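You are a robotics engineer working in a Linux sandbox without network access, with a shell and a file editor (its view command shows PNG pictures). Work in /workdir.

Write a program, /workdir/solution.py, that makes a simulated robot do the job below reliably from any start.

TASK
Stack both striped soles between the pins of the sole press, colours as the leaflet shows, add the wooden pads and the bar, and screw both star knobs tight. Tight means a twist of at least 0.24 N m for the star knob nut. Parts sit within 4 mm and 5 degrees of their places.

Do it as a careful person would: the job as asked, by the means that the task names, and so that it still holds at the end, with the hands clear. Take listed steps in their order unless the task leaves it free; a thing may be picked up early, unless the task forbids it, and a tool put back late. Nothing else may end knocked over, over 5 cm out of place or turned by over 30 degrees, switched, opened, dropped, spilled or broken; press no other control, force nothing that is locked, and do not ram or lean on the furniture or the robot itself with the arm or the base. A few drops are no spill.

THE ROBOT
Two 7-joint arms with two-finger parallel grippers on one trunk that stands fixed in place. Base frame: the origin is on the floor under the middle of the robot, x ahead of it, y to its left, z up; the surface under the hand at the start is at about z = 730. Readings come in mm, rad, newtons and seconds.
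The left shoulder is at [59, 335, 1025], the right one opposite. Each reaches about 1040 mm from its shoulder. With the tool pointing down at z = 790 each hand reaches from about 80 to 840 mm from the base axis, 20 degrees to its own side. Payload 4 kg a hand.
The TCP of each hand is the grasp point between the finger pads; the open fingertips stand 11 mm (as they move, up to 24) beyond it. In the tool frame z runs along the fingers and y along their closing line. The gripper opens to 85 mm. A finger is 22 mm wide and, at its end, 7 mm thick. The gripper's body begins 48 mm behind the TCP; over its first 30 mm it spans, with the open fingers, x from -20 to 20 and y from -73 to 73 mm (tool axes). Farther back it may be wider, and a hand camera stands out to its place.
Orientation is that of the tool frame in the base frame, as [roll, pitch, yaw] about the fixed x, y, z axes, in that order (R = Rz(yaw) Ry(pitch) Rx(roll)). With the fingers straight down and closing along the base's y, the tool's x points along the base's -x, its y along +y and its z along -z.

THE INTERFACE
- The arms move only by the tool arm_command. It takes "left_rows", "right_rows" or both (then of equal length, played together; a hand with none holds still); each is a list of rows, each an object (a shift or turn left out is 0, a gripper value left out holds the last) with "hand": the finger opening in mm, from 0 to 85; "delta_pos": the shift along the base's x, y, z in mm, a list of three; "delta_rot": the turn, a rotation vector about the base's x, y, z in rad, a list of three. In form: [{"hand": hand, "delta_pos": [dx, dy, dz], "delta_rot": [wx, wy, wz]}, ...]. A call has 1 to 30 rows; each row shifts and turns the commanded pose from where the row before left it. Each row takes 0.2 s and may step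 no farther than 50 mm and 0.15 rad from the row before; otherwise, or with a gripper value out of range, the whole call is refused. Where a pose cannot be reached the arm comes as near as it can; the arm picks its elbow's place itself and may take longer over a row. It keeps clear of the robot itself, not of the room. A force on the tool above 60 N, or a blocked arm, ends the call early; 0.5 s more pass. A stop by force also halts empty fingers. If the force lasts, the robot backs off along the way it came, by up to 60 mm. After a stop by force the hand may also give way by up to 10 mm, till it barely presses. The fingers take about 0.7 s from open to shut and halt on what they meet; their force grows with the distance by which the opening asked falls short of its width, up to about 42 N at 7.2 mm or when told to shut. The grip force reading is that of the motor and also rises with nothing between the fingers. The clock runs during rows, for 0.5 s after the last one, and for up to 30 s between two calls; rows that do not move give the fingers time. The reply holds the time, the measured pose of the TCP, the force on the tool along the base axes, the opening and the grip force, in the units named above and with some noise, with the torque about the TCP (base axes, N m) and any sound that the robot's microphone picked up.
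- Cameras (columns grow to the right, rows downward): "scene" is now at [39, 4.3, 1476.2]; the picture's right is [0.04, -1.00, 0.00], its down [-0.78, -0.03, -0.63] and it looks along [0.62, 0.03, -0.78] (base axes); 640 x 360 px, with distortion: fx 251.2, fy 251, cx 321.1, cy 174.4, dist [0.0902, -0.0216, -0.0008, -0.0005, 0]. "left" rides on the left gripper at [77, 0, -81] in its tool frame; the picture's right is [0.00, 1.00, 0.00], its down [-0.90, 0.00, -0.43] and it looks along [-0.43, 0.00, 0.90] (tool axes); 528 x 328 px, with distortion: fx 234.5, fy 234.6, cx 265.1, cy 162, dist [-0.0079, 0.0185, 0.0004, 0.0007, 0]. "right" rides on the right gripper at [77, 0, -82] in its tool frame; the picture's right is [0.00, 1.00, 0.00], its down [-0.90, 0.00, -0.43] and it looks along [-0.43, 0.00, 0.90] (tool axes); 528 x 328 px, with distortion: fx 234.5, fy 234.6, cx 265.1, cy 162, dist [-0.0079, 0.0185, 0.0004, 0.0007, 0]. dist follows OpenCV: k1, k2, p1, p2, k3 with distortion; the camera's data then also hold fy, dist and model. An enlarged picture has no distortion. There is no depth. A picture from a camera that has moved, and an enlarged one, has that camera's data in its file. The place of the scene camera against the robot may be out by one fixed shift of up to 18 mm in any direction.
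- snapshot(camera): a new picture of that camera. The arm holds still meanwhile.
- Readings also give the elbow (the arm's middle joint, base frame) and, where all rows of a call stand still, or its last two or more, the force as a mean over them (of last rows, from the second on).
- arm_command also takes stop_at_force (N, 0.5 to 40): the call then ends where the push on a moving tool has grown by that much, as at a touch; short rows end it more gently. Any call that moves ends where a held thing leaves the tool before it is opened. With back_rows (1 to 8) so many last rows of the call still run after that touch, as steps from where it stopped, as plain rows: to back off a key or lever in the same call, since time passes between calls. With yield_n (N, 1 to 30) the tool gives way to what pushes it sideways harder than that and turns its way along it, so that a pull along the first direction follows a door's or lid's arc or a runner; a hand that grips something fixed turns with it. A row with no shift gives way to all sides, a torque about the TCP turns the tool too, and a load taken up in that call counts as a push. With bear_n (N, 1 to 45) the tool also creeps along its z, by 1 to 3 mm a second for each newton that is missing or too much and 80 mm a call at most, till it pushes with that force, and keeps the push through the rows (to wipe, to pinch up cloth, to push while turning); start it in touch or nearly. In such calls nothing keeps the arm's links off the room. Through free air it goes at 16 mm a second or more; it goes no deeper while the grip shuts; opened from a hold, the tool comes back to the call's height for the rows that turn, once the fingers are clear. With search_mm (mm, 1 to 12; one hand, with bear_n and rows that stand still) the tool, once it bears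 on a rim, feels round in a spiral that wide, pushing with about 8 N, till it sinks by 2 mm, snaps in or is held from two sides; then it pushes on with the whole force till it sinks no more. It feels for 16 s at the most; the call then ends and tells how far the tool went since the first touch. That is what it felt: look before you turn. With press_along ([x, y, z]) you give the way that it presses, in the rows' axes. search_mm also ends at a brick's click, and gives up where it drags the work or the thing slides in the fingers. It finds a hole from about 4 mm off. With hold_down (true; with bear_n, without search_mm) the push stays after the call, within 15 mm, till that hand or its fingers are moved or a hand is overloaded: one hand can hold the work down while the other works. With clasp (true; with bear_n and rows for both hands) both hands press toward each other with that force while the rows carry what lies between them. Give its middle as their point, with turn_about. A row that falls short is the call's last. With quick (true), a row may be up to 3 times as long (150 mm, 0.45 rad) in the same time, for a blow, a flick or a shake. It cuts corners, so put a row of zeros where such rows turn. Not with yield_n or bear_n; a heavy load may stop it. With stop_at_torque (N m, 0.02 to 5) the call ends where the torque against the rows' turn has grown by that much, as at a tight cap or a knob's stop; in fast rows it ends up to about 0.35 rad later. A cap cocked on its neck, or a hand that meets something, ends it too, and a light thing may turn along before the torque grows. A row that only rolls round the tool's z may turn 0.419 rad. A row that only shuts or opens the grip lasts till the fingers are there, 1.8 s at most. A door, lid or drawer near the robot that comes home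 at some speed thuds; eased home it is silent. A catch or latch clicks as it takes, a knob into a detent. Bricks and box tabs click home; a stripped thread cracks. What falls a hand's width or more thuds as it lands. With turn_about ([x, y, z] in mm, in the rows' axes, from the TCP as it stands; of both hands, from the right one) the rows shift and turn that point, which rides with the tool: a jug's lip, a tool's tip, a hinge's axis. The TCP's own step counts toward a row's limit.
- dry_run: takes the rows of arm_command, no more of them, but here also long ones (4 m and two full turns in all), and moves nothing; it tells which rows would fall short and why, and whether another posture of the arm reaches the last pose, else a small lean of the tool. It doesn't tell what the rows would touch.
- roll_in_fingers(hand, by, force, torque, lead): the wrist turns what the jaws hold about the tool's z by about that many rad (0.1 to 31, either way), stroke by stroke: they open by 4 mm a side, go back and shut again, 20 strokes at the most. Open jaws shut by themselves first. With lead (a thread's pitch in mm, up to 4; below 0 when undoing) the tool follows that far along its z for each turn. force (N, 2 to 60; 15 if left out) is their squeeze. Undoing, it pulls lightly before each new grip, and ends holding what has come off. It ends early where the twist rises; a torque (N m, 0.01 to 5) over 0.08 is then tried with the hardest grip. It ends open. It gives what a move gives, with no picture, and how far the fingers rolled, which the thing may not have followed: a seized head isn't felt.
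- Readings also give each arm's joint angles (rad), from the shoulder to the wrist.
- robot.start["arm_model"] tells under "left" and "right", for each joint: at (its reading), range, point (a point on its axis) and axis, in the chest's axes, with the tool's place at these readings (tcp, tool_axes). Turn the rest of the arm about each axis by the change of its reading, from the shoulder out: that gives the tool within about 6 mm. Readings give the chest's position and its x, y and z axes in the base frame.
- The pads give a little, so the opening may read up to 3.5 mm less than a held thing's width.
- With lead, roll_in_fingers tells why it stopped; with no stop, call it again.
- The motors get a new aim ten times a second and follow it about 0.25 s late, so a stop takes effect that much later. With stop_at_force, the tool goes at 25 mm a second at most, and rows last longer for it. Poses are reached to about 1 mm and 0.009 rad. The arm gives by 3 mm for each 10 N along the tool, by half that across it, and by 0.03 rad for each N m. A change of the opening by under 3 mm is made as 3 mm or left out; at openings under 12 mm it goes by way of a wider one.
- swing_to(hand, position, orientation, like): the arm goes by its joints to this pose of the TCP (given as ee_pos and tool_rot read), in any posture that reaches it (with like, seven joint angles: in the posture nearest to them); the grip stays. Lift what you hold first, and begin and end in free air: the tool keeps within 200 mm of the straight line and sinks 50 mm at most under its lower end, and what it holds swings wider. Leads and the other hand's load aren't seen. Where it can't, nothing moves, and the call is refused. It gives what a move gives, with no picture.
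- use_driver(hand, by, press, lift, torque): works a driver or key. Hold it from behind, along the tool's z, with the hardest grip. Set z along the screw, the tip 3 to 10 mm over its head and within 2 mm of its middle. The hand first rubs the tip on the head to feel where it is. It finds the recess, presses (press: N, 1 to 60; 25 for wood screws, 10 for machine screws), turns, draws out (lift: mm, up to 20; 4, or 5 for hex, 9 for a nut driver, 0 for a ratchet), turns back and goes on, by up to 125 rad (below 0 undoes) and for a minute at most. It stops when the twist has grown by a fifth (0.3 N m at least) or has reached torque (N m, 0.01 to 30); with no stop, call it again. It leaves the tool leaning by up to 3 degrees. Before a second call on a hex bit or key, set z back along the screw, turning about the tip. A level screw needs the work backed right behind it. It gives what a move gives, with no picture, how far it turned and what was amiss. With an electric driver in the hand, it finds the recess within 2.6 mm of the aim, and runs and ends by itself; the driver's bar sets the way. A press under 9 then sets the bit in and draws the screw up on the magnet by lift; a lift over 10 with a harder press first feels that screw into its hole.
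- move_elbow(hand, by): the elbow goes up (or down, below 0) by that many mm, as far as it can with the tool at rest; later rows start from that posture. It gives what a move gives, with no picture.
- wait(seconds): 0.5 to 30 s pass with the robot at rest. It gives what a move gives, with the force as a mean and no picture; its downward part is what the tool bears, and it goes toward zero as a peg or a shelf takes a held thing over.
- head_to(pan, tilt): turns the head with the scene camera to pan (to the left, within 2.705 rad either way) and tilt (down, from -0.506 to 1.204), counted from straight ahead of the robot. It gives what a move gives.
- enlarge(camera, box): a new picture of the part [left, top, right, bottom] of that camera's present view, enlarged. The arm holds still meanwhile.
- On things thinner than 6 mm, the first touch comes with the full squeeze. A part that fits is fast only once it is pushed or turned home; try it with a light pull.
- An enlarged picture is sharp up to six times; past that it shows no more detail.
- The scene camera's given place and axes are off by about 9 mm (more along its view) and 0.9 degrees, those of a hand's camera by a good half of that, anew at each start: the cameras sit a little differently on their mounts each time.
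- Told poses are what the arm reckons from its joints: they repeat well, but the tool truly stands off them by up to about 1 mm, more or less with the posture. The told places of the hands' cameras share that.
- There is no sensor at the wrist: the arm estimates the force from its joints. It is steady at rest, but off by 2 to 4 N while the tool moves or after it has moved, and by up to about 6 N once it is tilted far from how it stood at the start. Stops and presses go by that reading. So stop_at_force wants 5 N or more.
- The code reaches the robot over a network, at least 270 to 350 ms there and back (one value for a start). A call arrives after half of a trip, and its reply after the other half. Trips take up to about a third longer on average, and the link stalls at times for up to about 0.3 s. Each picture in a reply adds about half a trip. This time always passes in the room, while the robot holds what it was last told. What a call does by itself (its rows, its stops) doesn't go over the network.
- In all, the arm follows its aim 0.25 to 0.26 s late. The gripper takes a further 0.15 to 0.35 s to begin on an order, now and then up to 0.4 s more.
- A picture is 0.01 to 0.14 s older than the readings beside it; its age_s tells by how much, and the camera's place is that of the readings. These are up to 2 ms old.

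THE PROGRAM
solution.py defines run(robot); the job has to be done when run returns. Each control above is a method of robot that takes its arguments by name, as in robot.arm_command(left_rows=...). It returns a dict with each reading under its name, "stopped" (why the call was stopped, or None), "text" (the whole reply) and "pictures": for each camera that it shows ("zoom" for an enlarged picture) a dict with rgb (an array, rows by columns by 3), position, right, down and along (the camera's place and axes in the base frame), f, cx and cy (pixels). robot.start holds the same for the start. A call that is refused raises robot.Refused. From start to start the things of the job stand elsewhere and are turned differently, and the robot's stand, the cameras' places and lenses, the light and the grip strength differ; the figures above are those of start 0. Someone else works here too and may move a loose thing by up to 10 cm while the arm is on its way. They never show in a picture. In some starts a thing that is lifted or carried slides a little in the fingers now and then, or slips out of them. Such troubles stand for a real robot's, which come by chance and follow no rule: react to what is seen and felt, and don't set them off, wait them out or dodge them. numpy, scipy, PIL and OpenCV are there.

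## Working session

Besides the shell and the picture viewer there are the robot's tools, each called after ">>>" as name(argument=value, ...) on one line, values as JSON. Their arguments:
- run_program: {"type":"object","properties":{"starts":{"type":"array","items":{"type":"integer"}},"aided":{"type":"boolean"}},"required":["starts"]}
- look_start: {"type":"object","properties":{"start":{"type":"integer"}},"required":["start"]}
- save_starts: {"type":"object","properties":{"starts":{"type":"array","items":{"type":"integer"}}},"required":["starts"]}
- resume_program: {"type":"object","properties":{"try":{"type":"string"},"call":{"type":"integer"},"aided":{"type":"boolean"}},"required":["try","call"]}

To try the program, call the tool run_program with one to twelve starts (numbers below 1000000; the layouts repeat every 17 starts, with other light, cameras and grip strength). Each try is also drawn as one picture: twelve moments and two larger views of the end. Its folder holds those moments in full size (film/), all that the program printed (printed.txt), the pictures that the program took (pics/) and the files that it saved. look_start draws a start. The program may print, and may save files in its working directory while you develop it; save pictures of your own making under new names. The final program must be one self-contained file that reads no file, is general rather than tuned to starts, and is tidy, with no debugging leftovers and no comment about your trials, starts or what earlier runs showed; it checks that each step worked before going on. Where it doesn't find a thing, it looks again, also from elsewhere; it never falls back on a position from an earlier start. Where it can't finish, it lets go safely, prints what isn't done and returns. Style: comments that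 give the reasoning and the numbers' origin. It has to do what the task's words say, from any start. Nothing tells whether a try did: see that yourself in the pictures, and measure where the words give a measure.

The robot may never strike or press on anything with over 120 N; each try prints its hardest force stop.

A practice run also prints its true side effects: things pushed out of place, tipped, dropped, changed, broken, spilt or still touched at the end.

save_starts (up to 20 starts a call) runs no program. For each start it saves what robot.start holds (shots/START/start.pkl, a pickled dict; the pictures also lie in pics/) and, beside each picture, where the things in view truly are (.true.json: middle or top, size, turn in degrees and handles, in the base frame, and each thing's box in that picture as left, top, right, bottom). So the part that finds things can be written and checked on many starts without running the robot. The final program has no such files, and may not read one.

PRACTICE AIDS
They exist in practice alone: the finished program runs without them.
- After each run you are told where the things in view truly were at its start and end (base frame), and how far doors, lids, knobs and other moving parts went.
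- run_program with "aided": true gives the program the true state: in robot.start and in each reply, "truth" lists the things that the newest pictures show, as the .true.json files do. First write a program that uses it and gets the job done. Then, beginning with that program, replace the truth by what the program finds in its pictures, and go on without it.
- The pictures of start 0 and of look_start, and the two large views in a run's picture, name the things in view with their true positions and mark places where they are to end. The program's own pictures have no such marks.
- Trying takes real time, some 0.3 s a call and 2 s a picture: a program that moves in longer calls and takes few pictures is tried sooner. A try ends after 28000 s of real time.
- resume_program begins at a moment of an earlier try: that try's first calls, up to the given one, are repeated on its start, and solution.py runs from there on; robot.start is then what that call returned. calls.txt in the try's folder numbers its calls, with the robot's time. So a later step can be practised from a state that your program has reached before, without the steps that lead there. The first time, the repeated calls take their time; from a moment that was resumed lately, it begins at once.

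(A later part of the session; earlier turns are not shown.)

```bash
cd /workdir && cat dev/b_vision.py
```

```text
# --------------------------------------------------------------------------------- pictures

def camera_pose(picture):
    pose = shift(*picture["position"])
    axes = np.c_[picture["right"], picture["down"], picture["along"]]
    pose[:3, :3] = Rotation.from_matrix(axes).as_matrix()
    return pose


def enlarged(robot, camera, pose, points):
    """A new picture, as much enlarged as still shows the points to the camera at that pose."""
    lens = robot.start["pictures"][camera]
    size = np.array(lens["rgb"].shape[1::-1], float)
    local = apply(inverse(pose), points)
    uv = np.clip(local[:, :2] / np.maximum(local[:, 2:], 1.0) * lens["f"] + [lens["cx"], lens["cy"]], 0, size)
    half = size / 2 * max(*(np.ptp(uv, axis=0) / size), 1 / 6)  # past six times there is no more detail
    middle = np.clip((uv.min(0) + uv.max(0)) / 2, half, size - half)
    box = np.round(np.r_[middle - half, middle + half]).tolist()
    return robot.enlarge(camera=camera, box=box)["pictures"]["zoom"]


def around(thing, pose, margin):
    """The corners of a box round the thing."""
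    x, y = np.abs(thing.edges[:, :2]).max(0) + margin
    return apply(pose, list(product((-x, x), (-y, y), (0, -thing.height))))


def sample(image, uv):
    uv = uv.astype(np.float32)
    return cv2.remap(image, uv[..., 0], uv[..., 1], cv2.INTER_LINEAR, borderMode=cv2.BORDER_REPLICATE)


def greys(rgb):
    """The unsaturated, not too dark pixels: mostly the table."""
    pixels = rgb.reshape(-1, 3)
    chosen = (pixels.min(1) > 0.75 * pixels.max(1)) & (pixels.max(1) > 60)
    return pixels[chosen] if chosen.any() else pixels


def colour_cast(picture):
    grey = greys(cv2.GaussianBlur(picture["rgb"].astype(np.float32), (0, 0), 2))
    return np.median(grey / grey.mean(1, keepdims=True), 0)


class View:
    """An undistorted picture, the camera's pose, and the pixels that the own fingers hide."""

    def __init__(self, picture, pose, cast, blockers=()):
        self.rgb = (picture["rgb"] / cast).astype(np.float32)
        self.pose, self.f = pose, picture["f"]
        self.centre = np.array([picture["cx"], picture["cy"]])
        self.smooth = cv2.GaussianBlur(self.rgb, (0, 0), 1.0)
        self.slope_v, self.slope_u = np.gradient(self.smooth, axis=(0, 1))
        self.grain = np.median(np.linalg.norm(self.slope_u, axis=2))
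        # The table's brightness lies between these; floor, shadows and white things are grey too.
        self.table = np.percentile(greys(self.smooth).max(1), (50, 85))
        self.free = np.zeros(self.rgb.shape[:2], np.float32)
        self.free[3:-3, 3:-3] = 1
        for corners in blockers:
            cv2.fillConvexPoly(self.free, cv2.convexHull(self.project(corners).astype(np.int32)), 0)

    def local(self, points):
        return (points - self.pose[:3, 3]) @ self.pose[:3, :3]

    def project(self, points):
        local = self.local(points)
        return local[..., :2] / np.maximum(local[..., 2:], 1.0) * self.f + self.centre

    def pixel_size(self, points):
        return np.maximum(self.local(points)[..., 2], 1.0) / self.f

    def sees(self, uv):
        return sample(self.free, uv.reshape(len(uv), -1, 2)).reshape(uv.shape[:-1]) > 0.99


def colour_mask(rgb, colour, table):
    """Which pixels have the colour; `table` is the range of the table's brightness in that picture."""
    hue, saturation, value = cv2.split(cv2.cvtColor(rgb, cv2.COLOR_RGB2HSV))
    if colour == "hole":  # a dark spot of some 10 mm, in a top view with 2 mm pixels
        return value < 0.8 * cv2.morphologyEx(value, cv2.MORPH_CLOSE, np.ones((8, 8), np.uint8))
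    brownish = (12 < hue) & (hue < 39)
    # Orange and wood share their hue; their saturations are about 0.77 and 0.55.
    return {"black": (saturation < 0.3) & (value < 0.65 * table[1]),
            "white": (saturation < 0.17) & (value > 0.9 * table[0]),
            "grey": saturation < 0.25,
            "blue": (195 < hue) & (hue < 235) & (saturation > 0.4),
            "yellow": (40 < hue) & (hue < 70) & (saturation > 0.35),
            "orange": brownish & (saturation > 0.665),
            "wood": brownish & (0.35 < saturation) & (saturation <= 0.665),
            "green": (95 < hue) & (hue < 185) & (saturation > 0.09)}[colour]


# --------------------------------------------------------------------- fitting an outline

Edges = namedtuple("Edges", "points target normal pixel wall painted found")
Fit = namedtuple("Fit", "pose support")


def find_edges(view, edges, pose, reach):
    """Seeks the picture's edge within `reach` mm of each visible point of the outline."""
    points, outward = edges[:, POINT], edges[:, OUTWARD]
    uv = view.project(apply(pose, points))
    along = view.project(apply(pose, points + 0.1 * np.cross([0, 0, 1], outward))) - uv
    along /= np.linalg.norm(along, axis=1, keepdims=True) + 1e-9
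    normal = np.c_[-along[:, 1], along[:, 0]]
    pixel = view.pixel_size(apply(pose, points))
    # A side wall that faces the camera has two edges. Far apart, each is sought by itself; close
    # together, the one that is found may be either.
    foot = points - edges[:, [WALL]] * [0, 0, 1]
    wall = np.maximum(((view.project(apply(pose, foot)) - uv) * normal).sum(1), 0) * pixel
    apart = wall > 2 * reach + 3 * pixel
    wall[apart] = 0
    points = np.r_[points, foot[apart]]
    rows = np.r_[np.arange(len(edges)), np.flatnonzero(apart)]
    uv = view.project(apply(pose, points)) + (normal * (wall / pixel / 2)[:, None])[rows]
    span = ((reach + wall / 2) / pixel + 1.5)[rows]
    seen = view.sees(uv) & view.sees(uv - normal[rows] * span[:, None])
    if not seen.any():
        return None
    points, rows, uv, span = points[seen], rows[seen], uv[seen], span[seen]
    along, normal, painted = along[rows], normal[rows], edges[rows, PAINTED] > 0

    offsets = np.linspace(-1, 1, 41) * span[:, None]
    line = uv[:, None] + normal[:, None] * offsets[..., None]
    slope = 0
    for aside in (-2, 0, 2):  # a mean along the edge, against the grain
        at = line + aside * along[:, None]
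        slope += (sample(view.slope_u, at) * normal[:, None, [0]]
                  + sample(view.slope_v, at) * normal[:, None, [1]]) / 3
    brightness = sample(view.smooth, line).min(2)
    ridge = (brightness - brightness.min(1, keepdims=True)) / 3
    strength = np.where(painted[:, None], ridge, np.linalg.norm(slope, axis=2))
    before, middle, after = strength[:, :-2], strength[:, 1:-1], strength[:, 2:]
    # The faces are plain, so the first clear edge from the inside is the thing's own; later ones
    # belong to its shadow or to what lies behind it.
    least = np.maximum(np.where(painted, 0.9, 0.35) * strength.max(1), 2.0 * view.grain)
    peaks = (middle > before) & (middle >= after) & (middle > least[:, None])
    first = np.arange(len(rows)), peaks.argmax(1)
    bend = np.minimum(before[first] - 2 * middle[first] + after[first], -1e-6)
    between = np.clip((before[first] - after[first]) / (2 * bend), -1, 1)
    offset = offsets[:, 1:-1][first] + between * span / 20
    target = uv + normal * offset[:, None]
    return Edges(points, target, normal, pixel[rows], wall[rows], painted, peaks.any(1) & view.sees(target))


def edge_misses(view, found, pose):
    """How far (mm) each edge lies outside the outline, and how a step of the pose changes that."""
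    world = apply(pose, found.points)
    local = view.local(world)
    misses = ((found.target - view.project(world)) * found.normal).sum(1) * found.pixel
    misses -= found.wall * (misses > found.wall / 2)
    depthwise = -(found.normal * local[:, :2]).sum(1) / local[:, 2]
    by_shift = np.c_[found.normal, depthwise] @ view.pose[:3, :3].T @ pose[:3, :3]
    # Blur and glare make all edges of a thing seem a little further out or in: the last column.
    return misses, np.c_[by_shift, np.cross(found.points, by_shift), found.pixel * ~found.painted]


def shows_colour(view, thing, pose):
    """Whether most of the thing's top, as far as it is in view, has its colour."""
    spots = [spot for spot in thing.spots if spot[2] != "hole"]
    uv = view.project(apply(pose, [(x, y, 0) for x, y, _ in spots]))
    right = colour_mask(sample(view.smooth, uv[:, None]), spots[0][2], view.table)[:, 0]
    seen = view.sees(uv)
    return 2 * (right & seen).sum() >= seen.sum()


def fit(views, thing, guess, spread, reach=6.0):
    """Refines a pose. `spread` is how far the guess may be off: (xy, z, tilt, yaw).

    The support is the share of the visible outline that has an edge where it should.
    """
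    xy, z, tilt, yaw = spread
    stiffness = np.diag(1 / np.array([xy, xy, z, tilt, tilt, yaw, 0.15]) ** 2)
    pose, swell = guess, 0.0
    for reach in np.r_[np.geomspace(reach, 1.0, 5), 1.0]:
        edges = [(view, found) for view in views if (found := find_edges(view, thing.edges, pose, reach))]
        if sum(len(found.points) for _, found in edges) < len(thing.edges) / 4:
            return Fit(guess, 0.0)
        found = Edges(*map(np.concatenate, zip(*(found for _, found in edges))))
        tolerance = np.sqrt((reach / 3) ** 2 + (0.5 * found.pixel) ** 2 + (found.wall / 3) ** 2)
        for _ in range(4):
            misses, slopes = map(np.concatenate, zip(*(edge_misses(*each, pose) for each in edges)))
            misses -= swell * slopes[:, 6]
            weights = found.found / (tolerance ** 2 * (1 + (misses / tolerance) ** 2) ** 2)
            step = np.linalg.solve(
                slopes.T * weights @ slopes + stiffness,
                slopes.T * weights @ misses - stiffness @ np.r_[difference(guess, pose), swell])
            pose, swell = stepped(pose, step[:6]), swell + step[6]
    support = np.mean(found.found & (abs(misses) < 1.5 * tolerance))
    return Fit(pose, support * shows_colour(views[0], thing, pose))


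# -------------------------------------------------------------------- searching a picture

def search(view, thing, plane, radius, count=4):
    """Poses, best first, at which the thing may lie with its top in the plane, near its origin."""
    step = 2.0
    size = int(np.abs(thing.edges[:, :2]).max() * 1.25 / step) + 2
    half = int(radius / step) + size
    ticks = np.arange(-half, half + 1) * step
    grid = apply(plane, np.stack(np.meshgrid(ticks, ticks, [0], indexing="ij"), -1)[:, :, 0])
    uv = view.project(grid)
    seen = view.sees(uv)
    if not seen.any():
        return []
    blur = max(0.4 * step / np.median(view.pixel_size(grid)[seen]), 0.6)
    top = sample(cv2.GaussianBlur(view.rgb, (0, 0), blur), uv)
    masks = {colour: cv2.dilate((colour_mask(top, colour, view.table) & seen).astype(np.uint8), np.ones((3, 3)))
             for *_, colour in thing.spots}
    # Edge directions as doubled angles, so that light-on-dark and dark-on-light count alike, and
    # with their strength capped, so that a faint outline beats a few strong stray lines.
    slope_x, slope_y = np.gradient(np.log(top + 20), axis=(0, 1))
    field = ((slope_x + 1j * slope_y) ** 2).sum(2) * seen
    field /= abs(field) + 0.003
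    field = cv2.GaussianBlur(np.dstack([field.real, field.imag]).astype(np.float32), (0, 0), 1.0)

    best = np.zeros((2 * (half - size) + 1,) * 2, np.float32)
    best_yaw = best.copy()
    for yaw in np.arange(-thing.period / 2, thing.period / 2, min(3.0 / (size * step), 0.1) * 1.6):
        facing = turn(z=yaw)
        cells = np.round(apply(facing, thing.edges[:, POINT])[:, :2] / step).astype(int) + size
        outward = apply(facing, thing.edges[:, OUTWARD])
        doubled = (outward[:, 0] + 1j * outward[:, 1]) ** 2 / len(cells)
        template = np.zeros((2 * size + 1, 2 * size + 1, 2), np.float32)
        np.add.at(template, tuple(cells.T), np.c_[doubled.real, doubled.imag])
        right_colour = 0.0
        for x, y, colour in thing.spots:
            i, j = np.round(apply(facing, [x, y, 0])[:2] / step).astype(int) + size
            right_colour += masks[colour][i:i + len(best), j:j + len(best)] / len(thing.spots)
        score = cv2.matchTemplate(field, template, cv2.TM_CCORR) * right_colour ** 2 * (right_colour > 0.55)
        best_yaw[score > best] = yaw
        best = np.maximum(best, score)

    poses = []
    while len(poses) < count and best.max() > 0.12:
        i, j = np.unravel_index(best.argmax(), best.shape)
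        poses.append(plane @ shift(ticks[i + size], ticks[j + size]) @ turn(z=best_yaw[i, j]))
        best[max(i - 6, 0):i + 7, max(j - 6, 0):j + 7] = 0
    return poses


# On a thing, 80 % and more of the outline has an edge; on shadows, slats or its mirror image, 55 %.
CLEAR_SUPPORT, GOOD_SUPPORT = 0.8, 0.68
PRESS_SUPPORT = 0.55  # its pins and studs hide a part of its lines; a wrong fit has 35 %
NOTHING = Fit(None, 0.0)


def best_of(fits):
    return max(fits, key=lambda found: found.support, default=NOTHING)


def seek(view, thing, planes, radius, spread):
    """The best fit of the thing about one of the planes; a clear one ends the search."""
    best = NOTHING
    for plane in planes:
        best = best_of([best] + [fit([view], thing, pose, spread) for pose in search(view, thing, plane, radius)])
        if best.support >= CLEAR_SUPPORT:
            break
    return best
```

```bash
cd /workdir && cat dev/c_arm.py
```

```text
# ------------------------------------------------------------------------------------- arms

class Setback(Exception):
    """A step did not work; it can be begun anew after another look."""


class Failure(Exception):
    """The job cannot be finished."""


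DOWN = turn(x=np.pi)  # fingers down, the camera on the side of +x
SHOULDER = np.array([59.0, 335.0, 1025.0])
WRIST_BEHIND_TCP = 309.5  # from the arm model, as is the stretched arm's 735 mm to the wrist
WRIST_REACH = 724.0
WRIST_TURN = 2.8  # the last joint ends at 3.05
# Elbow up and the last joint near its middle; the left arm's joints count as the right one's mirrored.
PARK_JOINTS = [-0.4, 0.2, -0.1, 1.8, 0.0, 1.1, 0.0]
HAND_CAMERA = np.array([77.0, 0.0, -82.0])
# A finger and its links as convex pieces, measured in the hand camera's pictures: the half width
# along x, and the profile as (outward from the pad's face, back from the tip).
FINGER = ((11, ((0, 0), (7.5, 0), (7.5, 38), (0, 38))),
          (8, ((7, 18), (12, 19), (15, 40), (0, 50))),
          (12, ((0, 42), (13, 38), (29, 44), (34, 50), (46, 90), (0, 90))),
          (20, ((0, 50), (15, 47), (15, 80), (-5, 80))))


def hand_pose(position, lean_x, lean_y, heading):
    return shift(*position) @ turn(lean_x, lean_y) @ turn(z=heading) @ DOWN


def attitude(pose):
    """The counterpart of hand_pose: the hand's lean about the base's x and y, and its heading."""
    x, y, z = pose[:3, 2]
    lean = np.array([y, -x]) / np.sinc(np.arccos(np.clip(-z, -1, 1)) / np.pi)
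    return np.r_[lean, yaw_of(turn(*-lean) @ pose)]


def fingertip(gap):
    """How far the tips stand beyond the TCP: they swing on links, from 11 mm open to 24 mm shut."""
    return np.sqrt(57.15 ** 2 - (gap / 2 - 4.9) ** 2) - 32.4


def finger_pieces(gap):
    return [np.array([(x, side * (gap / 2 + out), fingertip(gap) - back)
                      for x in (-half_width, half_width) for out, back in profile])
            for side in (1, -1) for half_width, profile in FINGER]


def hand_points(gap):
    """Points all over the fingers and the camera (a 42 mm cube, askew), in the tool frame."""
    camera = HAND_CAMERA + np.array(list(product((-28, 28), repeat=3)))
    points = np.vstack([np.linspace(a, b, 12) for piece in finger_pieces(gap) + [camera]
                        for a, b in combinations(piece, 2)])
    return points[np.unique(np.round(points / 6), axis=0, return_index=True)[1]]


def clearance(points, tops):
    """How close the points get, on their way down, to whatever stands under the tops."""
    tops = tops[np.linalg.norm(tops[:, :2] - points[:, :2].mean(0), axis=1) < 150]
    points = points[points[:, 2] < tops[:, 2].max(initial=0) + 10]
    over = np.maximum(points[:, [2]] - tops[:, 2], 0)
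    return np.hypot(cdist(points[:, :2], tops[:, :2]), over).min(initial=np.inf)


class Arm:
    """One arm with its camera, and where the press stands as this arm reckons."""

    def __init__(self, robot, side):
        self.robot, self.side, self.name = robot, side, "left" if side > 0 else "right"
        self.shoulder = SHOULDER * [1, side, 1]
        self.reading = robot.start
        self.pose = self.told_pose()
        picture = robot.start["pictures"][self.name]
        self.cast = colour_cast(picture)
        self.mount = self.told_mount = inverse(self.pose) @ camera_pose(picture)
        self.press = None
        self.parked = False

    def told_pose(self):
        pose = shift(*self.reading[self.name + "_ee_pos"])
        pose[:3, :3] = Rotation.from_euler("xyz", self.reading[self.name + "_tool_rot"]).as_matrix()
        return pose

    @property
    def gap(self):
        return self.reading[self.name + "_finger_gap"]

    @property
    def joints(self):
        return np.array(self.reading[self.name + "_joint angles"])

    @property
    def twist(self):
        """The torque against a clockwise turn, seen from above."""
        return self.reading[self.name + "_ft_torque"][2]

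    @property
    def squeezes(self):
        return self.reading[self.name + "_finger_force"] > 1.5

    def holds(self, thing):
        """Foam leaves about the gap that was asked for, as does air; the grip force tells them apart."""
        return self.squeezes and abs(self.gap - (thing.handle.shut or thing.handle.width)) < 4

    def to_wrist(self, pose):
        return apply(pose, [0, 0, -WRIST_BEHIND_TCP]) - self.shoulder

    def bearing(self, pose):
        x, y, _ = self.to_wrist(pose)
        return np.arctan2(y, x)

    def wrist_turn(self, pose):
        """About the last joint's angle: the hand's heading against that of the arm."""
        return wrapped(attitude(pose)[2] - self.bearing(pose))

    def reaches(self, pose):
        return np.linalg.norm(self.to_wrist(pose)) < WRIST_REACH and abs(self.wrist_turn(pose)) < WRIST_TURN

    def drawn_in(self, pose):
        """The pose, shifted toward the shoulder if it would stretch the arm out."""
        x, y, z = self.to_wrist(pose)
        excess = max(1 - np.sqrt((WRIST_REACH + 4) ** 2 - z ** 2) / np.hypot(x, y), 0)
        return shift(-excess * x, -excess * y) @ pose

    def rows_to(self, goal, step):
        """A straight way with gentle ends, turning the way round that the wrist allows."""
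        start = self.pose
        change = attitude(goal) - attitude(start)
        wound = -self.side * self.joints[6]  # tells on which side of half a turn the wrist stands
        wound += wrapped(self.wrist_turn(start) - wound)
        change[2] = self.wrist_turn(goal) - wound + self.bearing(goal) - self.bearing(start)
        length = max(distance(start, goal) / step, np.linalg.norm(change) / 0.13)
        count = int(length) + 3 if length > 1 else 1
        speeds = np.minimum(np.minimum(np.arange(count), np.arange(count)[::-1]) + 1, 3)
        way = [start] + [self.drawn_in(hand_pose((start + share * (goal - start))[:3, 3],
                                                 *attitude(start) + share * change))
                         for share in np.cumsum(speeds) / speeds.sum()]
        return [{"delta_pos": (after - before)[:3, 3].tolist(),
                 "delta_rot": rotvec(after @ inverse(before)).tolist()} for before, after in zip(way, way[1:])]

    def command(self, rows, **options):
        """Returns why the rows were stopped, or None."""
        self.parked = False
        for first in range(0, len(rows), 30):
            self.reading = self.robot.arm_command(**{self.name + "_rows": rows[first:first + 30]}, **options)
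            if self.reading["stopped"]:
                break
        self.pose = self.told_pose()
        return self.reading["stopped"]

    def move(self, goal, step=42.0, opening=None):
        """Through free air, with at most `step` mm in a row."""
        rows = self.rows_to(goal, step)
        if opening is not None:
            rows[0]["hand"] = opening
        stopped = self.command(rows)
        if stopped or distance(self.pose, goal) > 5:
            raise Setback(f"the {self.name} arm did not arrive ({stopped or 'out of reach'})")
        self.pose = goal

    def feel(self, goal, force=8.0, step=3.0):
        """Slowly, stopping at a touch; returns how many mm were left to go then.

        The force reading is off by up to 4 N on the move, so 8 N is a touch for sure. The stop
        comes 0.25 s late, which at 3 mm a row adds about 12 N.
        """
        if self.command(self.rows_to(goal, step), stop_at_force=force):
            return distance(self.pose, goal)
        self.pose = goal
        return 0.0

    def grip(self, opening):
        self.command([{"hand": opening}])

    def screw(self, depth):
        """Screws a knob down by so many mm, or till the twist rises; returns the mm and whether it rose."""
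        done = 0.0
        for _ in range(8):  # a call makes about two turns
            angle = min((depth - done) / STUD_PITCH * 2 * np.pi, 31)
            if angle < 0.3:
                break
            self.reading = self.robot.roll_in_fingers(hand=self.name, by=angle, lead=STUD_PITCH, torque=0.4)
            self.pose = self.told_pose()
            done += self.reading["fingers rolled"] / (2 * np.pi) * STUD_PITCH
            if self.reading["stopped"]:
                return done, True
        return done, False

    def rise(self, z):
        if self.pose[2, 3] < z:
            self.command(self.rows_to(self.drawn_in(raised(self.pose, z - self.pose[2, 3])), 20.0))

    def park(self):
        """Beside the work, where the arm hides nothing from the scene camera."""
        if self.parked:
            return
        goal = hand_pose((380, self.side * 500, 990), 0, 0, self.side * 0.4)
        self.rise(TABLE_Z + 130)
        if abs(self.joints - PARK_JOINTS)[[0, 2, 4]].max() > 1.3:  # a posture that rows would not undo
            self.swing(goal)
        self.move(goal)
        self.parked = True

    def swing(self, goal):
        try:
            self.reading = self.robot.swing_to(
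                hand=self.name, position=goal[:3, 3].tolist(), like=PARK_JOINTS,
                orientation=Rotation.from_matrix(goal[:3, :3]).as_euler("xyz").tolist())
            self.pose = self.told_pose()
        except self.robot.Refused:
            print(f"The {self.name} arm keeps its posture.")

    def look(self, points, blockers=()):
        picture = enlarged(self.robot, self.name, self.pose @ self.mount, points)
        # The camera's told place is steadier than the TCP's reading.
        self.pose = camera_pose(picture) @ inverse(self.told_mount)
        fingers = [apply(self.pose, piece) for piece in finger_pieces(self.gap)]
        return View(picture, self.pose @ self.mount, self.cast, fingers + list(blockers))

    def viewpoint(self, point, away, heading=0.0, sideways=0.0, inward=0.0):
        """A pose with the point in the picture's middle, leaning inward as far as the reach needs."""
        x, y, _ = point - self.shoulder
        for lean in np.arange(inward, 1.0, 0.05):
            facing = turn(z=np.arctan2(y, x)) @ turn(sideways, -lean, 0) @ turn(z=heading) @ DOWN
            # The fingers stand in the picture's lower half: aim a little below the point.
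            pose = shift(*point - apply(facing @ self.mount, [0, -0.12 * away, away])) @ facing
            if self.reaches(pose):
                return pose
        raise Setback(f"the {self.name} arm cannot look at {np.round(point)}")

    def calibrate(self, press):
        """Finds the camera's true mount and the press from views with the hand turned and tilted.

        The mount is off by up to 7 mm. That error turns with the hand, while the press stands
        still; the turns show it sideways, the tilts along the hand.
        """
        views = ((0, 0, 0), (1.5, 0, 0), (0.5, 0.5, 0), (-0.5, -0.5, 0), (-1.5, 0, 0), (0, 0, 0.6))
        told_mounts, sightings = [], []
        for heading, sideways, inward in views:
            self.move(self.viewpoint(press[:3, 3], 235, heading, sideways, inward), opening=85)
            told = self.told_pose()
            view = self.look(around(PRESS, press, 35))
            told_mounts.append(difference(self.told_mount, inverse(told) @ self.pose @ self.told_mount))
            found = seek(view, PRESS, [press], 40, (8, 8, 0.03, 0.05))
            if found.support >= PRESS_SUPPORT:
                press = levelled(found.pose)
                sightings.append((view.pose @ inverse(self.mount) @ self.told_mount, inverse(view.pose) @ found.pose))
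        if len(sightings) < len(views) - 1:
            raise Setback(f"the {self.name} camera does not make out the press")
        press[2, 3] = TABLE_Z + PLATE_HEIGHT

        def misfit(steps):
            # Weights: the scatter of one view, the mount's told error, and a level press on the table.
            errors = [difference(stepped(press, steps[6:]), stepped(camera, steps[:6]) @ seen)
                      / [0.3, 0.3, 0.5, 0.004, 0.004, 0.002] for camera, seen in sightings]
            return np.r_[np.ravel(errors), steps / [5, 5, 5, 0.01, 0.01, 0.01, 50, 50, 1, 0.002, 0.002, 1]]

        steps = least_squares(misfit, np.zeros(12), loss="soft_l1", x_scale=([1] * 3 + [0.005] * 3) * 2).x
        self.told_mount = stepped(self.told_mount, np.median(told_mounts, 0))
        self.mount, self.press = stepped(self.told_mount, steps[:6]), stepped(press, steps[6:])
        self.pose = self.told_pose()
```

```bash
cd /workdir && sed -n 1,260p dev/d_job.py
```

```text
# -------------------------------------------------------------------------------- the job

TRAVEL_HEIGHT = STUD_HEIGHT + 18  # over the plate, for the fingertips and what they carry
ATTEMPTS = 8
# How far a guess may be off, as (xy, z, tilt, yaw), for a thing that lies flat at a known height,
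# that lies about so, that has fallen, and that is held.
FLAT, LYING = (6.0, 0.03, 0.0005, 0.1), (6.0, 6.0, 0.1, 0.1)
FALLEN, HELD = (8.0, 15.0, 0.25, 0.15), (4.0, 3.0, 0.1, 0.05)


@dataclass(eq=False)
class Part:
    name: str
    thing: Thing
    side: int  # the side of the press that it belongs to; 0 for the middle
    seat: np.ndarray  # its final pose in the press's frame
    entry: float  # the height over the plate at which it meets its pins or studs
    pose: np.ndarray = None  # where it was last seen
    lost: bool = True  # whether it has to be sought anew
    arm: Arm = None  # the arm that put it in
    done: bool = False


# hold: the tool's pose in the thing's frame; roll: what the pick adds; seat: as that arm reckons.
Grip = namedtuple("Grip", "arm hold roll seat")
# What a hand has taken, where that lay, and how it is held.
Load = namedtuple("Load", "arm part home hold")


def parts_in_order():
    parts, top = [], 0.0
    for colour in COLOURS + ("wood",):
        things = {side: sole_part(side, colour) for side in (1, -1)}
        top += things[1].height
        parts += [Part(thing.name, thing, side, shift(0, side * SOLE_Y, top), PIN_HEIGHT)
                  for side, thing in things.items()]
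    top += BAR_HEIGHT
    parts.append(Part("bar", BAR, 0, shift(z=top), STUD_HEIGHT))
    return parts + [Part(name, KNOB, side, shift(0, side * STUD_Y, top + KNOB_HEIGHT), STUD_HEIGHT)
                    for name, side in (("left knob", 1), ("right knob", -1))]


def opening_for(thing):
    """6 mm to spare at each finger: enough for the aim, and it fits between the bar and the plate."""
    return thing.handle.width + 12


def alike(thing):
    """The turns about its own axis that leave the thing as it was."""
    return [turn(z=angle) for angle in np.arange(0, 2 * np.pi - 0.01, thing.period)]


def turned_like(thing, pose, other):
    """Of the poses that look alike, the one that is turned most nearly as the other."""
    return min((pose @ same for same in alike(thing)), key=lambda each: np.linalg.norm(difference(other, each)[3:]))


def apart(thing, a, b):
    """The greatest distance of a point of the thing between two poses: sideways, and in height."""
    steps = apply(turned_like(thing, a, b), thing.edges[:, POINT]) - apply(b, thing.edges[:, POINT])
    sideways = steps.mean(0, keepdims=True) if thing is KNOB else steps  # its turn is of no account
    return np.linalg.norm(sideways[:, :2], axis=1).max(), abs(steps[:, 2]).max()


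def holds(thing):
    """Every way to hold the thing, as (cost, hold, roll); upright and in the middle costs nothing."""
    handle = thing.handle
    tip, open_tip = fingertip(handle.shut or handle.width), fingertip(opening_for(thing))
    for flip, lean, roll, offset in product((0, np.pi), handle.leans, handle.rolls, handle.offsets):
        # The lowest corner of the tips stays at the handle's depth, however the hand is tilted.
        lift = 11 * np.sin(abs(lean)) + max(
            (opening_for(thing) / 2 + 7.5) * np.sin(abs(roll)) - (tip - open_tip), 0)
        tips = handle.place @ turn(z=flip) @ shift(offset, 0, lift)
        hold = tips @ DOWN @ turn(y=lean) @ shift(z=-tip)
        yield 4 * abs(lean) + 25 * abs(roll) + abs(offset) / 20, hold, tips @ turn(x=roll) @ inverse(tips)


class Job:
    def __init__(self, robot):
        self.robot = robot
        self.arms = [Arm(robot, side) for side in (1, -1)]
        self.parts = parts_in_order()
        self.scene_cast = colour_cast(robot.start["pictures"]["scene"])
        self.scene_camera = None  # in the press's frame
        self.press = None
        self.load = None

    def park(self, but=None):
        for arm in self.arms:
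            if arm is not but:
                arm.park()

    def over(self, tool, z):
        """The tool's pose, raised so that what is at height z under it clears the studs."""
        return raised(tool, max(self.press[2, 3] + TRAVEL_HEIGHT - z, 15))

    # ---- finding

    def scene(self, camera, points):
        return View(enlarged(self.robot, "scene", camera, points), camera, self.scene_cast)

    def find_press(self):
        """Finds the press with the scene camera, and then places all three cameras by it."""
        self.park()
        z = TABLE_Z + PLATE_HEIGHT
        for pan in (0.0, 0.4, -0.4):
            self.robot.head_to(pan=pan, tilt=0.9)
            camera = camera_pose(self.robot.snapshot(camera="scene")["pictures"]["scene"])
            middle = turn(z=pan) @ shift(610, 0, z)
            view = self.scene(camera, apply(middle, list(product((-210, 210), (-300, 300), [0]))))
            found = seek(view, PRESS, [middle], 250, (8, 8, 0.015, 0.1))
            if found.support >= PRESS_SUPPORT:
                break
        else:
            raise Setback("the press is not in view")
        view = self.scene(camera, around(PRESS, found.pose, 25))
        self.scene_camera = inverse(fit([view], PRESS, found.pose, (8, 15, 0.015, 0.05), reach=4).pose) @ camera
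        for arm in self.arms:
            arm.calibrate(shift(*found.pose[:2, 3], z) @ turn(z=yaw_of(found.pose)))
            arm.park()
        self.press = self.arms[0].press

    def twins(self, part):
        """A box round the other knob, so that it is not taken for this one."""
        return [around(other.thing, other.pose, 0) for other in self.parts
                if other.thing is part.thing and other is not part and not other.lost]

    def survey(self, parts):
        """Looks for the parts with the scene camera: each on its own side first, then everywhere."""
        self.park()
        camera, pictures = self.press @ self.scene_camera, {}
        for part in parts:
            home = 0 if part.thing is KNOB else part.side
            for area in sorted((0, 1, -1), key=lambda area: abs(area - home)):
                middle = self.press @ shift(y=area * 320)  # the rests stand about so far aside
                if area not in pictures:
                    corners = apply(middle, list(product((-290, 290), (-270, 270), [0])))
                    pictures[area] = enlarged(self.robot, "scene", camera, corners)
                view = View(pictures[area], camera, self.scene_cast, self.twins(part))
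                top = raised(middle, part.thing.height - (0 if area else PLATE_HEIGHT))
                found = seek(view, part.thing, [top], 280, (6.0, 4.0, 0.03, 0.1))
                if found.support >= GOOD_SUPPORT:
                    part.pose, part.lost = found.pose, False
                    break

    def overlook(self, part, point):
        """Looks for the part round a point with a hand camera; it may lie askew on other things."""
        arm = self.arms[0 if point[1] > 0 else 1]
        self.park(but=arm)
        ground = shift(point[0], point[1], self.press[2, 3])
        arm.move(arm.viewpoint(ground[:3, 3], 270), opening=85)
        view = arm.look(apply(ground, list(product((-180, 180), (-180, 180), [0]))), self.twins(part))
        level = [raised(ground, part.thing.height + z) for z in (-6, 18, 42)]
        askew = [raised(ground, 25) @ turn(tilt * np.cos(way), tilt * np.sin(way))
                 for tilt in (0.3, 0.6) for way in np.arange(6) * np.pi / 3]
        found = seek(view, part.thing, level + askew, 130, FALLEN)
        if found.support >= GOOD_SUPPORT:
            part.pose, part.lost = found.pose, False

    def find(self, part):
        """Round the place where it was last, then from the head, then all over the table."""
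        if part.pose is not None:
            self.overlook(part, part.pose[:3, 3])
        if part.lost:
            self.survey([part])
        for y, x in product((0, 200, -200, 400, -400), (-110, 90)):
            if part.lost:
                self.overlook(part, apply(self.press, [x, y, 0]))
        if part.lost:
            raise Failure(f"the {part.name} is nowhere to be seen")

    def look_at(self, arm, part, radius):
        """Updates the pose of a part under the hand; returns how far it is from where it was."""
        thing, guess = part.thing, part.pose
        view = arm.look(around(thing, guess, radius), self.twins(part))
        # On the slats, which are as high as the plate, or on the table.
        heights = [arm.press[2, 3] + thing.height - drop for drop in (0, PLATE_HEIGHT)]
        found = fit([view], thing, guess, LYING)
        if found.support < CLEAR_SUPPORT:
            planes = [guess] + [shift(*guess[:2, 3], z) for z in heights]
            found = best_of([found, seek(view, thing, planes, radius, LYING)])
        if found.support < GOOD_SUPPORT:
            part.lost = True
            raise Setback("it is not where it was")
        found = fit([view], thing, turned_like(thing, found.pose, guess), LYING, reach=2.5)
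        # One picture gives the height only to 3 mm; if the part lies flat, the surface gives it.
        for z in heights:
            if abs(found.pose[2, 3] - z) < 3.5 and tilt_of(found.pose) < 0.07:
                flat = fit([view], thing, raised(levelled(found.pose), z - found.pose[2, 3]), FLAT, reach=2.5)
                found = flat if flat.support >= GOOD_SUPPORT else found
        part.pose = found.pose
        return max(apart(thing, part.pose, guess))

    # ---- picking

    def choose_grip(self, part):
        """The arm and the hold that reach both the part and its seat, with room for the fingers."""
        thing = part.thing
        tops = np.vstack([apply(self.press, press_tops())] + [
            apply(other.pose, other.thing.edges[::2, POINT])
            for other in self.parts if other is not part and not other.lost])
        options = []
        for arm, (cost, hold, roll), same in product(self.arms, holds(thing), alike(thing)):
            pick = self.over(part.pose @ same @ roll @ hold, part.pose[2, 3] - thing.height)
            if not arm.reaches(pick):
                continue
            for seat in (arm.press @ part.seat @ other for other in alike(thing)):
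                place = self.over(seat @ same @ hold, seat[2, 3] - thing.height)
                if arm.reaches(place):
                    effort = 0.3 * (abs(arm.wrist_turn(pick)) + abs(arm.wrist_turn(place)))
                    options.append((cost + effort + (arm.side == -part.side),
                                    Grip(arm, same @ hold, same @ roll @ same.T, seat)))
        hand = hand_points(opening_for(thing))
        best, least = None, np.inf
        for cost, grip in sorted(options, key=lambda option: option[0]):
            if cost >= least:
                break
            room = min(clearance(apply(pose @ grip.hold, hand), tops) for pose in (part.pose @ grip.roll, grip.seat))
            cost += 0.5 * max(6 - room, 0) ** 2
            if cost < least:
                best, least = grip, cost
        if best is None:
            part.lost = True
            raise Setback("it lies out of reach")
        return best

    def approach(self, part):
        """Brings a hand over the part, until a look confirms the pose that the grip was chosen for."""
        for _ in range(4):
            grip = self.choose_grip(part)
            self.park(but=grip.arm)
            grip.arm.move(self.over(part.pose @ grip.roll @ grip.hold, part.pose[2, 3] - part.thing.height),
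                          opening=opening_for(part.thing))
            if self.look_at(grip.arm, part, 110) < 10:
                return grip
        raise Setback("it does not lie still")

    def pick(self, part, grip):
        arm, thing = grip.arm, part.thing
        arm.move(raised(part.pose @ grip.roll @ grip.hold, thing.height + 14), step=20)
        if self.look_at(arm, part, 25) > 8:
            raise Setback("it has moved")
        short = arm.feel(part.pose @ grip.roll @ grip.hold)
        if short > 3:
            raise Setback("the fingers met something")
        if short:  # the tips stand on what the part lies on, and shutting pushes them out further
            arm.move(raised(arm.pose, 2))
        arm.grip(thing.handle.shut)
        self.load = Load(arm, part, part.pose, inverse(part.pose) @ arm.pose)
        self.check_held()
        if arm.feel(raised(arm.pose, 12), force=20):
            raise Setback("it does not come along")
        arm.move(self.over(arm.pose, part.pose[2, 3] - thing.height + 12), step=20)
        self.check_held()

    def check_held(self):
        if not self.load.arm.holds(self.load.part.thing):
            raise Setback("the fingers do not hold it")

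    # ---- placing
```

```bash
cd /workdir && sed -n 260,500p dev/d_job.py; cat dev/e_debug.py
```

```text
    # ---- placing

    def look_in_hand(self, hold):
        """Fits the held part, which may have slid from that hold; returns the fit and the new hold."""
        self.check_held()
        arm, part = self.load.arm, self.load.part
        thing = squeezed(part.thing, arm.gap)
        views = [arm.look(around(thing, arm.pose @ inverse(hold), 15))]
        guess = arm.pose @ inverse(hold)
        if thing is BAR:  # its ends are out of the hand camera's view
            views.append(self.scene(arm.press @ self.scene_camera, around(thing, guess, 30)))
        found = fit(views, thing, guess, HELD)
        if found.support < CLEAR_SUPPORT:
            tips = arm.pose @ shift(z=fingertip(arm.gap))
            slides = [tips @ shift(x, 0, z) @ turn(y=pitch) @ inverse(tips) @ guess
                      for x, z, pitch in product((-10, 0, 10), (0, 5), np.linspace(-0.3, 0.3, 5))]
            others = best_of(fit(views, thing, slid, HELD) for slid in slides)
            if others.support > found.support + 0.08:
                found = others
        pose = fit(views, thing, found.pose, HELD, reach=2.5).pose
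        return Fit(pose, found.support), inverse(pose) @ arm.pose

    def line_up(self, part, grip):
        """Brings the held part to 5 mm over its pins or studs; returns how it is held."""
        arm, hold, seat = grip.arm, grip.hold, grip.seat
        bottom = seat[2, 3] - part.thing.height
        arm.move(self.over(seat @ hold, bottom), step=25)
        hover = raised(seat, arm.press[2, 3] + part.entry + 5 - bottom)
        for attempt in range(7):
            found, hold = self.look_in_hand(hold)
            if found.support < GOOD_SUPPORT:
                raise Setback("it cannot be made out in the fingers")
            self.load = self.load._replace(hold=hold)
            aside, height = apart(part.thing, found.pose, hover)
            # The joints stick by half a millimetre; the tapers and chamfers catch 1.6 mm and more.
            if aside < 0.7 + 0.15 * attempt and height < 2.5:
                return hold
            if aside > 3 or tilt_of(found.pose) > 0.05:  # set it right before it goes lower
                arm.move(self.over(seat @ hold, bottom), step=15)
            arm.feel(hover @ hold, step=5)
        raise Setback("it cannot be lined up")

    def place(self, part, grip):
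        arm, seat = grip.arm, grip.seat
        hold = self.line_up(part, grip)
        # If the fingertips reach below the part, they land first; it then drops that little.
        below = -part.thing.height - apply(hold, np.vstack(finger_pieces(arm.gap)))[:, 2].min()
        arm.feel(raised(seat, max(below + 0.5, 0)) @ hold)
        # Foam that catches on a pin turns in the fingers with too little force to be felt.
        caught = arm.press[2, 3] + part.entry - (seat[2, 3] - part.thing.height)
        found, _ = self.look_in_hand(hold)
        if found.support >= GOOD_SUPPORT and apart(part.thing, found.pose, seat)[1] > 0.7 * caught:
            raise Setback("it does not go down")
        self.let_go(arm, part.thing)
        arm.move(self.over(arm.pose, seat[2, 3] - part.thing.height + 45), step=20)
        part.pose = seat
        self.look_at(arm, part, 25)
        if not self.is_seated(arm, part):
            raise Setback("it does not sit in its place")

    def let_go(self, arm, thing):
        arm.grip(opening_for(thing))
        self.load = None
        arm.feel(raised(arm.pose, 20), force=15, step=5)

    @staticmethod
    def is_seated(arm, part):
        aside, height = apart(part.thing, part.pose, arm.press @ part.seat)
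        return aside < 3 and height < 4  # the task allows 4 mm

    # ---- the knobs

    def set_on_stud(self, part, grip):
        arm, on_thread = grip.arm, raised(grip.seat, THREAD_LENGTH)
        hold = self.line_up(part, grip)
        if arm.feel(on_thread @ hold, step=2) > 3:  # it stands on the stud's rim
            arm.command([{}] * 3, bear_n=10, search_mm=4)
        arm.command([{}] * 3, bear_n=6)
        if max(apart(KNOB, self.look_in_hand(hold)[0].pose, on_thread)) > 4.5:
            raise Setback("it does not go onto the stud")
        part.pose, self.load = on_thread, None

    def knob_grip(self, part, heading=0.0):
        """The tool's pose round a knob on its stud, with the wrist so far from its middle."""
        position = apply(part.pose @ KNOB.handle.place, [0, 0, fingertip(KNOB.handle.width)])
        return hand_pose(position, 0, 0, part.arm.bearing(hand_pose(position, 0, 0, 0)) + heading)

    def reach_knob(self, part):
        arm, grip = part.arm, self.knob_grip(part)
        if distance(arm.pose, grip) > 5:
            self.park(but=arm)
            arm.move(raised(grip, 40), opening=opening_for(KNOB))
            if arm.feel(grip) > 3:
                raise Setback("the fingers met something")

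    def leave_knob(self, part):
        """Lets go and looks; returns how far the knob stands over its place."""
        arm, seat = part.arm, part.arm.press @ part.seat
        self.let_go(arm, KNOB)
        view = arm.look(around(KNOB, part.pose, 20))
        found = seek(view, KNOB, [seat, raised(seat, THREAD_LENGTH)], 10, LYING)
        arm.rise(arm.pose[2, 3] + 40)
        if found.support < GOOD_SUPPORT:
            raise Setback("it cannot be made out on its stud")
        return found.pose[2, 3] - seat[2, 3]

    def run_down(self, part):
        """Screws a knob down to half a turn over the bar, and no further.

        The studs stand outside the pads: a knob that goes on by itself levers the other end of
        the bar up by six times as much, over the thread that the other knob needs.
        """
        seat = part.arm.press @ part.seat
        self.reach_knob(part)
        depth, _ = part.arm.screw(part.pose[2, 3] - seat[2, 3] - STUD_PITCH / 2)
        part.pose = raised(part.pose, -depth)
        height = self.leave_knob(part)
        if height > 4:  # the picture gives it to 2 mm
            part.pose = raised(seat, height - 2)
            raise Setback("it has not gone down the thread")

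    def tighten(self, part):
        """Screws on till the twist rises, and then makes sure of it with a last slow turn."""
        arm = part.arm
        self.reach_knob(part)
        _, rose = arm.screw(4.0)
        if not rose:
            raise Setback("it does not get tight")
        part.pose = arm.press @ part.seat
        arm.grip(opening_for(KNOB))
        arm.move(self.knob_grip(part, heading=0.3))
        twist = self.last_turn(arm)
        if abs(self.leave_knob(part)) > 4:
            raise Setback("it is not in its place")
        if twist < 1.4 * TIGHT:
            raise Setback(f"its twist is only {twist:.2f} N m")
        print(f"The {part.name} is tight, at about {twist:.2f} N m.")

    @staticmethod
    def last_turn(arm):
        """Turns on in small steps till the twist is twice what is asked; returns the twist reached.

        The margin is for the reading: it scatters by 0.08 N m, hence the means, and holds 0.15 N m
        of the joint's own friction, hence the idle steps in the same direction.
        """
        def step(angle):
            arm.command([{"delta_rot": [0.0, 0.0, -angle]}, {}])
            return arm.twist

        idle = np.mean([step(0.03) for _ in range(5)][1:])
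        arm.grip(0)
        twists = [0.0]
        for _ in range(24):
            twists.append(step(0.012) - idle)
            if np.mean(twists[-2:]) > 2 * TIGHT:
                break
        return np.convolve(twists, [0.5, 0.5]).max()

    # ---- the whole

    def put_back(self):
        """Lays what a hand holds where it came from, and notes where the part is to be sought."""
        arm, part, home, hold = self.load
        back = raised(home, 1) @ hold
        if arm.holds(part.thing) and distance(arm.pose, back) > 3:
            stuck = arm.feel(self.over(arm.pose, arm.pose[2, 3] - fingertip(arm.gap)), force=25, step=5)
            if not stuck and not arm.command(arm.rows_to(raised(back, arm.pose[2, 3] - back[2, 3]), 25)):
                arm.feel(back, step=4)
        part.pose, part.lost = arm.pose @ inverse(hold), distance(arm.pose, back) > 15
        self.let_go(arm, part.thing)

    def recover(self):
        """Empties both hands and takes them up."""
        if self.load:
            self.put_back()
        for arm in self.arms:
            if arm.squeezes:
                arm.grip(min(arm.gap + 12, 85))
            arm.rise(TABLE_Z + PLATE_HEIGHT + TRAVEL_HEIGHT + 25)

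    def put_in(self, part):
        if part.lost:
            self.find(part)
        grip = self.approach(part)
        part.arm = grip.arm
        if part.thing is KNOB:
            self.pick(part, grip)
            self.set_on_stud(part, grip)
        elif not self.is_seated(grip.arm, part):  # it may have fallen into its place
            self.pick(part, grip)
            self.place(part, grip)

    def persist(self, name, step, *arguments):
        for _ in range(ATTEMPTS):
            try:
                return step(*arguments)
            except Setback as setback:
                print(f"The {name}: {setback}.")
                self.recover()
        raise Failure(f"the {name} failed {ATTEMPTS} times")

    def add(self, part):
        self.persist(part.name, self.put_in, part)
        if part.thing is KNOB:
            self.persist(part.name, self.run_down, part)
        else:
            part.done = True

    def do(self):
        self.persist("press", self.find_press)
        self.persist("survey", self.survey, self.parts)
        for part in self.parts:
            self.add(part)
        left, right = self.parts[-2:]
        for knob in (right, left, right):  # the first one once more, since the stack may have settled
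            knob.done = False
            self.persist(knob.name, self.tighten, knob)
            knob.done = True


def run(robot):
    job = Job(robot)
    try:
        job.do()
    except (Failure, Setback, robot.Refused) as reason:
        print(f"Stopped: {reason}.")
    try:
        job.recover()
        job.park()
    except (Setback, robot.Refused) as reason:
        print(f"The hands are not parked: {reason}.")
    print("Not done:", ", ".join(part.name for part in job.parts if not part.done) or "nothing")


# ================= DEBUG =================
import pickle, time, traceback
np.set_printoptions(suppress=True, precision=1, linewidth=220)
DBG = dict(fits=[], n=0, truth=None, t=0, calls=0, overlay=0)
def pp(T): return 'None' if T is None else '%s %s' % (T[:3, 3], np.degrees(rotvec(T)).round(2).tolist())
class Spy:
    def __init__(s, robot): s._r = robot; s.start = robot.start; s.Refused = robot.Refused
    def __getattr__(s, name):
        f = getattr(s._r, name)
        def g(**kw):
            r = f(**kw); DBG['calls'] += 1
            if 't' in r: DBG['t'] = r['t']
            if r.get('truth') is not None and r.get('pictures'): DBG['truth'] = r['truth']
            if r.get('stopped'): print('   STOP call', DBG['calls'], name, r['stopped'])
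            if name == 'roll_in_fingers': print('   ROLL', kw, {k: v for k, v in r.items() if not k.startswith(('left', 'right', 'chest', 'text', 'truth', 'pictures', 'head', 'stops'))}, r[kw['hand'] + '_ee_pos'], r[kw['hand'] + '_joint angles'][6])
            extra = {k: v for k, v in r.items() if not k.startswith(('left', 'right', 'chest', 'text', 'truth', 'pictures', 'head', 'stops', 'stopped', 'fingers', 'strokes')) and k != 't' and 'times' not in k}
            if extra and 'taken' not in extra: print('   EXTRA call', DBG['calls'], extra)
            return r
        return g
_fit = fit
def fit(views, thing, guess, spread, reach=6.0):
    f = _fit(views, thing, guess, spread, reach); DBG['fits'].append((views, thing, f)); return f
def overlay(views, thing, pose, tag):
    for k, v in enumerate(views):
        im = cv2.resize(v.rgb.clip(0, 255).astype(np.uint8)[:, :, ::-1], None, fx=2, fy=2)
        im[cv2.resize(v.free, None, fx=2, fy=2) < .5] //= 2
        if pose is not None:
            for u in (v.project(apply(pose, thing.edges[:, :3])) * 2 + .5): cv2.circle(im, tuple(np.round(u * 16).astype(int).clip(-1e6, 1e6).astype(int).tolist()), 16, (0, 0, 255), -1, cv2.LINE_AA, 4)
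        cv2.imwrite('o%03d_%s%s.jpg' % (DBG['calls'], tag, 'abc'[k] if k else ''), im)
def true_near(thing, pose):
    key = {'bar': 'bar', 'knob': 'knob', 'pad': 'pad'}.get(thing.name.split()[-1]) or thing.name.split()[1]
    c = [t for t in DBG['truth'] or [] if key in t['name']]
    if not c or pose is None: return ''
    mid = apply(pose, [0, 0, -thing.height / 2]); t = min(c, key=lambda t: np.linalg.norm(mid - t['centre']))
    return 'err %s true yaw %s tilt %s' % (mid - t['centre'], t.get('yaw'), t.get('tilt'))
def wrap(cls, name, after):
    f = getattr(cls, name)
    def g(self, *a, **k):
        DBG['fits'] = []; t = time.process_time()
        try: r = f(self, *a, **k)
        except Setback: after(self, a, None, time.process_time() - t, True); raise
        after(self, a, r, time.process_time() - t, False); return r
    setattr(cls, name, g)
def after_look(tag):
    def a(self, args, r, cpu, failed):
        if not DBG['fits']: return
        arm, part = (self.load.arm, self.load.part) if tag == 'hand' else (args[0].arm, args[0]) if tag == 'knob' else args[:2]
        if tag == 'hand': views, thing, f = DBG['fits'][-1]; f = r[0]
        elif failed or tag == 'knob': views, thing, f = max(DBG['fits'], key=lambda x: x[2].support)
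        else: views, thing, f = next(x for x in DBG['fits'][::-1] if x[2].pose is part.pose)
        if tag == 'look' and not failed and DBG['fits'][-1][2] is f and len(DBG['fits']) > 2: print('      free', pp(DBG['fits'][-2][2].pose), '%.2f' % DBG['fits'][-2][2].support)
        print('  [%d t%.0f] %s %s%s sup %.2f n%d' % (DBG['calls'], DBG['t'], tag, thing.name, ' FAILED' * failed, f.support, len(DBG['fits'])), pp(f.pose), true_near(thing, f.pose),
              ('| hold %s gap %.1f f %.1f' % (pp(r[1] @ DOWN), arm.gap, arm.reading[arm.name + '_finger_force']) if tag == 'hand' and r is not None else ''), '| seat', difference(arm.press @ part.seat, f.pose)[:3])
        overlay(views, thing, f.pose, tag)
        if failed or f.support < 0.8:
            pickle.dump(dict(views=[(v.rgb.astype(np.float16), v.pose, v.f, v.centre, v.free > .5) for v in views], name=thing.name, fits=[x[2].pose for x in DBG['fits']], tool=arm.pose, gap=arm.gap), open('v%03d.pkl' % DBG['calls'], 'wb'))
    return a
wrap(Job, 'look_at', after_look('look')); wrap(Job, 'look_in_hand', after_look('hand')); wrap(Job, 'leave_knob', after_look('knob'))
def after_cal(self, a, r, cpu, failed):
    print('CAL', self.name, 'mount err', difference(self.told_mount, self.mount) * [1, 1, 1, 1e3, 1e3, 1e3], 'press', pp(self.press), 'cpu %.1f' % cpu, self.reading[self.name + '_joint angles'])
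    by = {}
    for v, th, f in DBG['fits']: by.setdefault(id(v[0]), []).append((v, f))
    for l in by.values():
        v, f = max(l, key=lambda x: x[1].support)
        print('    sup', [round(float(x[1].support), 2) for x in l], '' if failed else difference(self.press, v[0].pose @ inverse(self.told_mount) @ self.mount @ inverse(v[0].pose) @ f.pose) * [1, 1, 1, 1e3, 1e3, 1e3])
wrap(Arm, 'calibrate', after_cal)
def after_survey(self, a, r, cpu, failed):
    print('SURVEY cpu %.1f' % cpu)
    for p in a[0]:
        fs = sorted([round(float(f.support), 2) for v, th, f in DBG['fits'] if th is p.thing], reverse=True)
        print('   ', p.thing.name, pp(p.pose), fs[:6])
wrap(Job, 'survey', after_survey)
def after_overlook(self, a, r, cpu, failed):
    part = a[0]
    if not DBG['fits']: print('OVERLOOK', part.thing.name, a[1], 'nothing'); return
    views, thing, f = max(DBG['fits'], key=lambda x: x[2].support)
    print('OVERLOOK [%d]' % DBG['calls'], thing.name, a[1], 'sup %.2f n%d' % (f.support, len(DBG['fits'])), pp(f.pose), true_near(thing, f.pose), 'cpu %.1f' % cpu); overlay(views, thing, f.pose, 'over')
wrap(Job, 'overlook', after_overlook)
_last = Job.last_turn
def last_turn(arm):
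    log = []; cmd = arm.command
    def c(rows, **k): r = cmd(rows, **k); log.append(round(arm.twist, 2)); return r
    arm.command = c
    try: t = _last(arm)
    finally: del arm.command
    print('   TWIST %.2f' % t, log); return t
Job.last_turn = staticmethod(last_turn)
def after_grip(self, a, g, cpu, failed):
    if g: print('GRIP', a[0].thing.name, g.arm.name, 'hold', pp(g.hold @ DOWN), 'roll', np.degrees(rotvec(g.roll)), 'cpu %.1f' % cpu, g.arm.reading[g.arm.name + '_joint angles'])
wrap(Job, 'choose_grip', after_grip)
def save_state(job, name):
    pickle.dump(dict(arms=[{k: v for k, v in a.__dict__.items() if k not in ('robot', 'reading')} for a in job.arms], parts=[(p.pose, p.done, p.lost) for p in job.parts],
                     job={k: v for k, v in job.__dict__.items() if k not in ('robot', 'arms', 'parts', 'load')}, pics=job.robot.start['pictures']), open(name, 'wb'))
_add = Job.add
def add(self, part):
    if part.done: return
    print('== %s at call %d t %.0f' % (part.name, DBG['calls'], DBG['t'])); save_state(self, 's%03d.pkl' % DBG['calls']); _add(self, part)
Job.add = add
_run = run
def run(robot):
    spy = Spy(robot)
    try:
        if RESUME:
            s = pickle.load(open(RESUME, 'rb')); spy.start = dict(robot.start, pictures=s['pics']); DBG['calls'] = int(RESUME[-7:-4])
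            def resumed(job):
                job.__dict__.update(s['job'])
                for a, d in zip(job.arms, s['arms']): a.__dict__.update(d)
                for p, d in zip(job.parts, s['parts']): p.pose, p.done, p.lost = (d + (False,))[:3]
                Job.survey, survey = (lambda j, p: setattr(Job, 'survey', survey)), Job.survey
            Job.find_press = resumed
        _run(spy)
    except Exception: print(traceback.format_exc())

    if 'truth' in robot.start:
        spy.snapshot(camera='scene'); print('FINAL', [(t['name'].split()[0], t['centre'], t.get('yaw'), t.get('tilt')) for t in DBG['truth'] if any(k in t['name'] for k in ('layer', 'pad', 'bar', 'knob'))])
    print('\n'.join(' ' * 199 for _ in range(9)))
    print('END calls', DBG['calls'], 't', DBG['t'], 'cpu', time.process_time())
```

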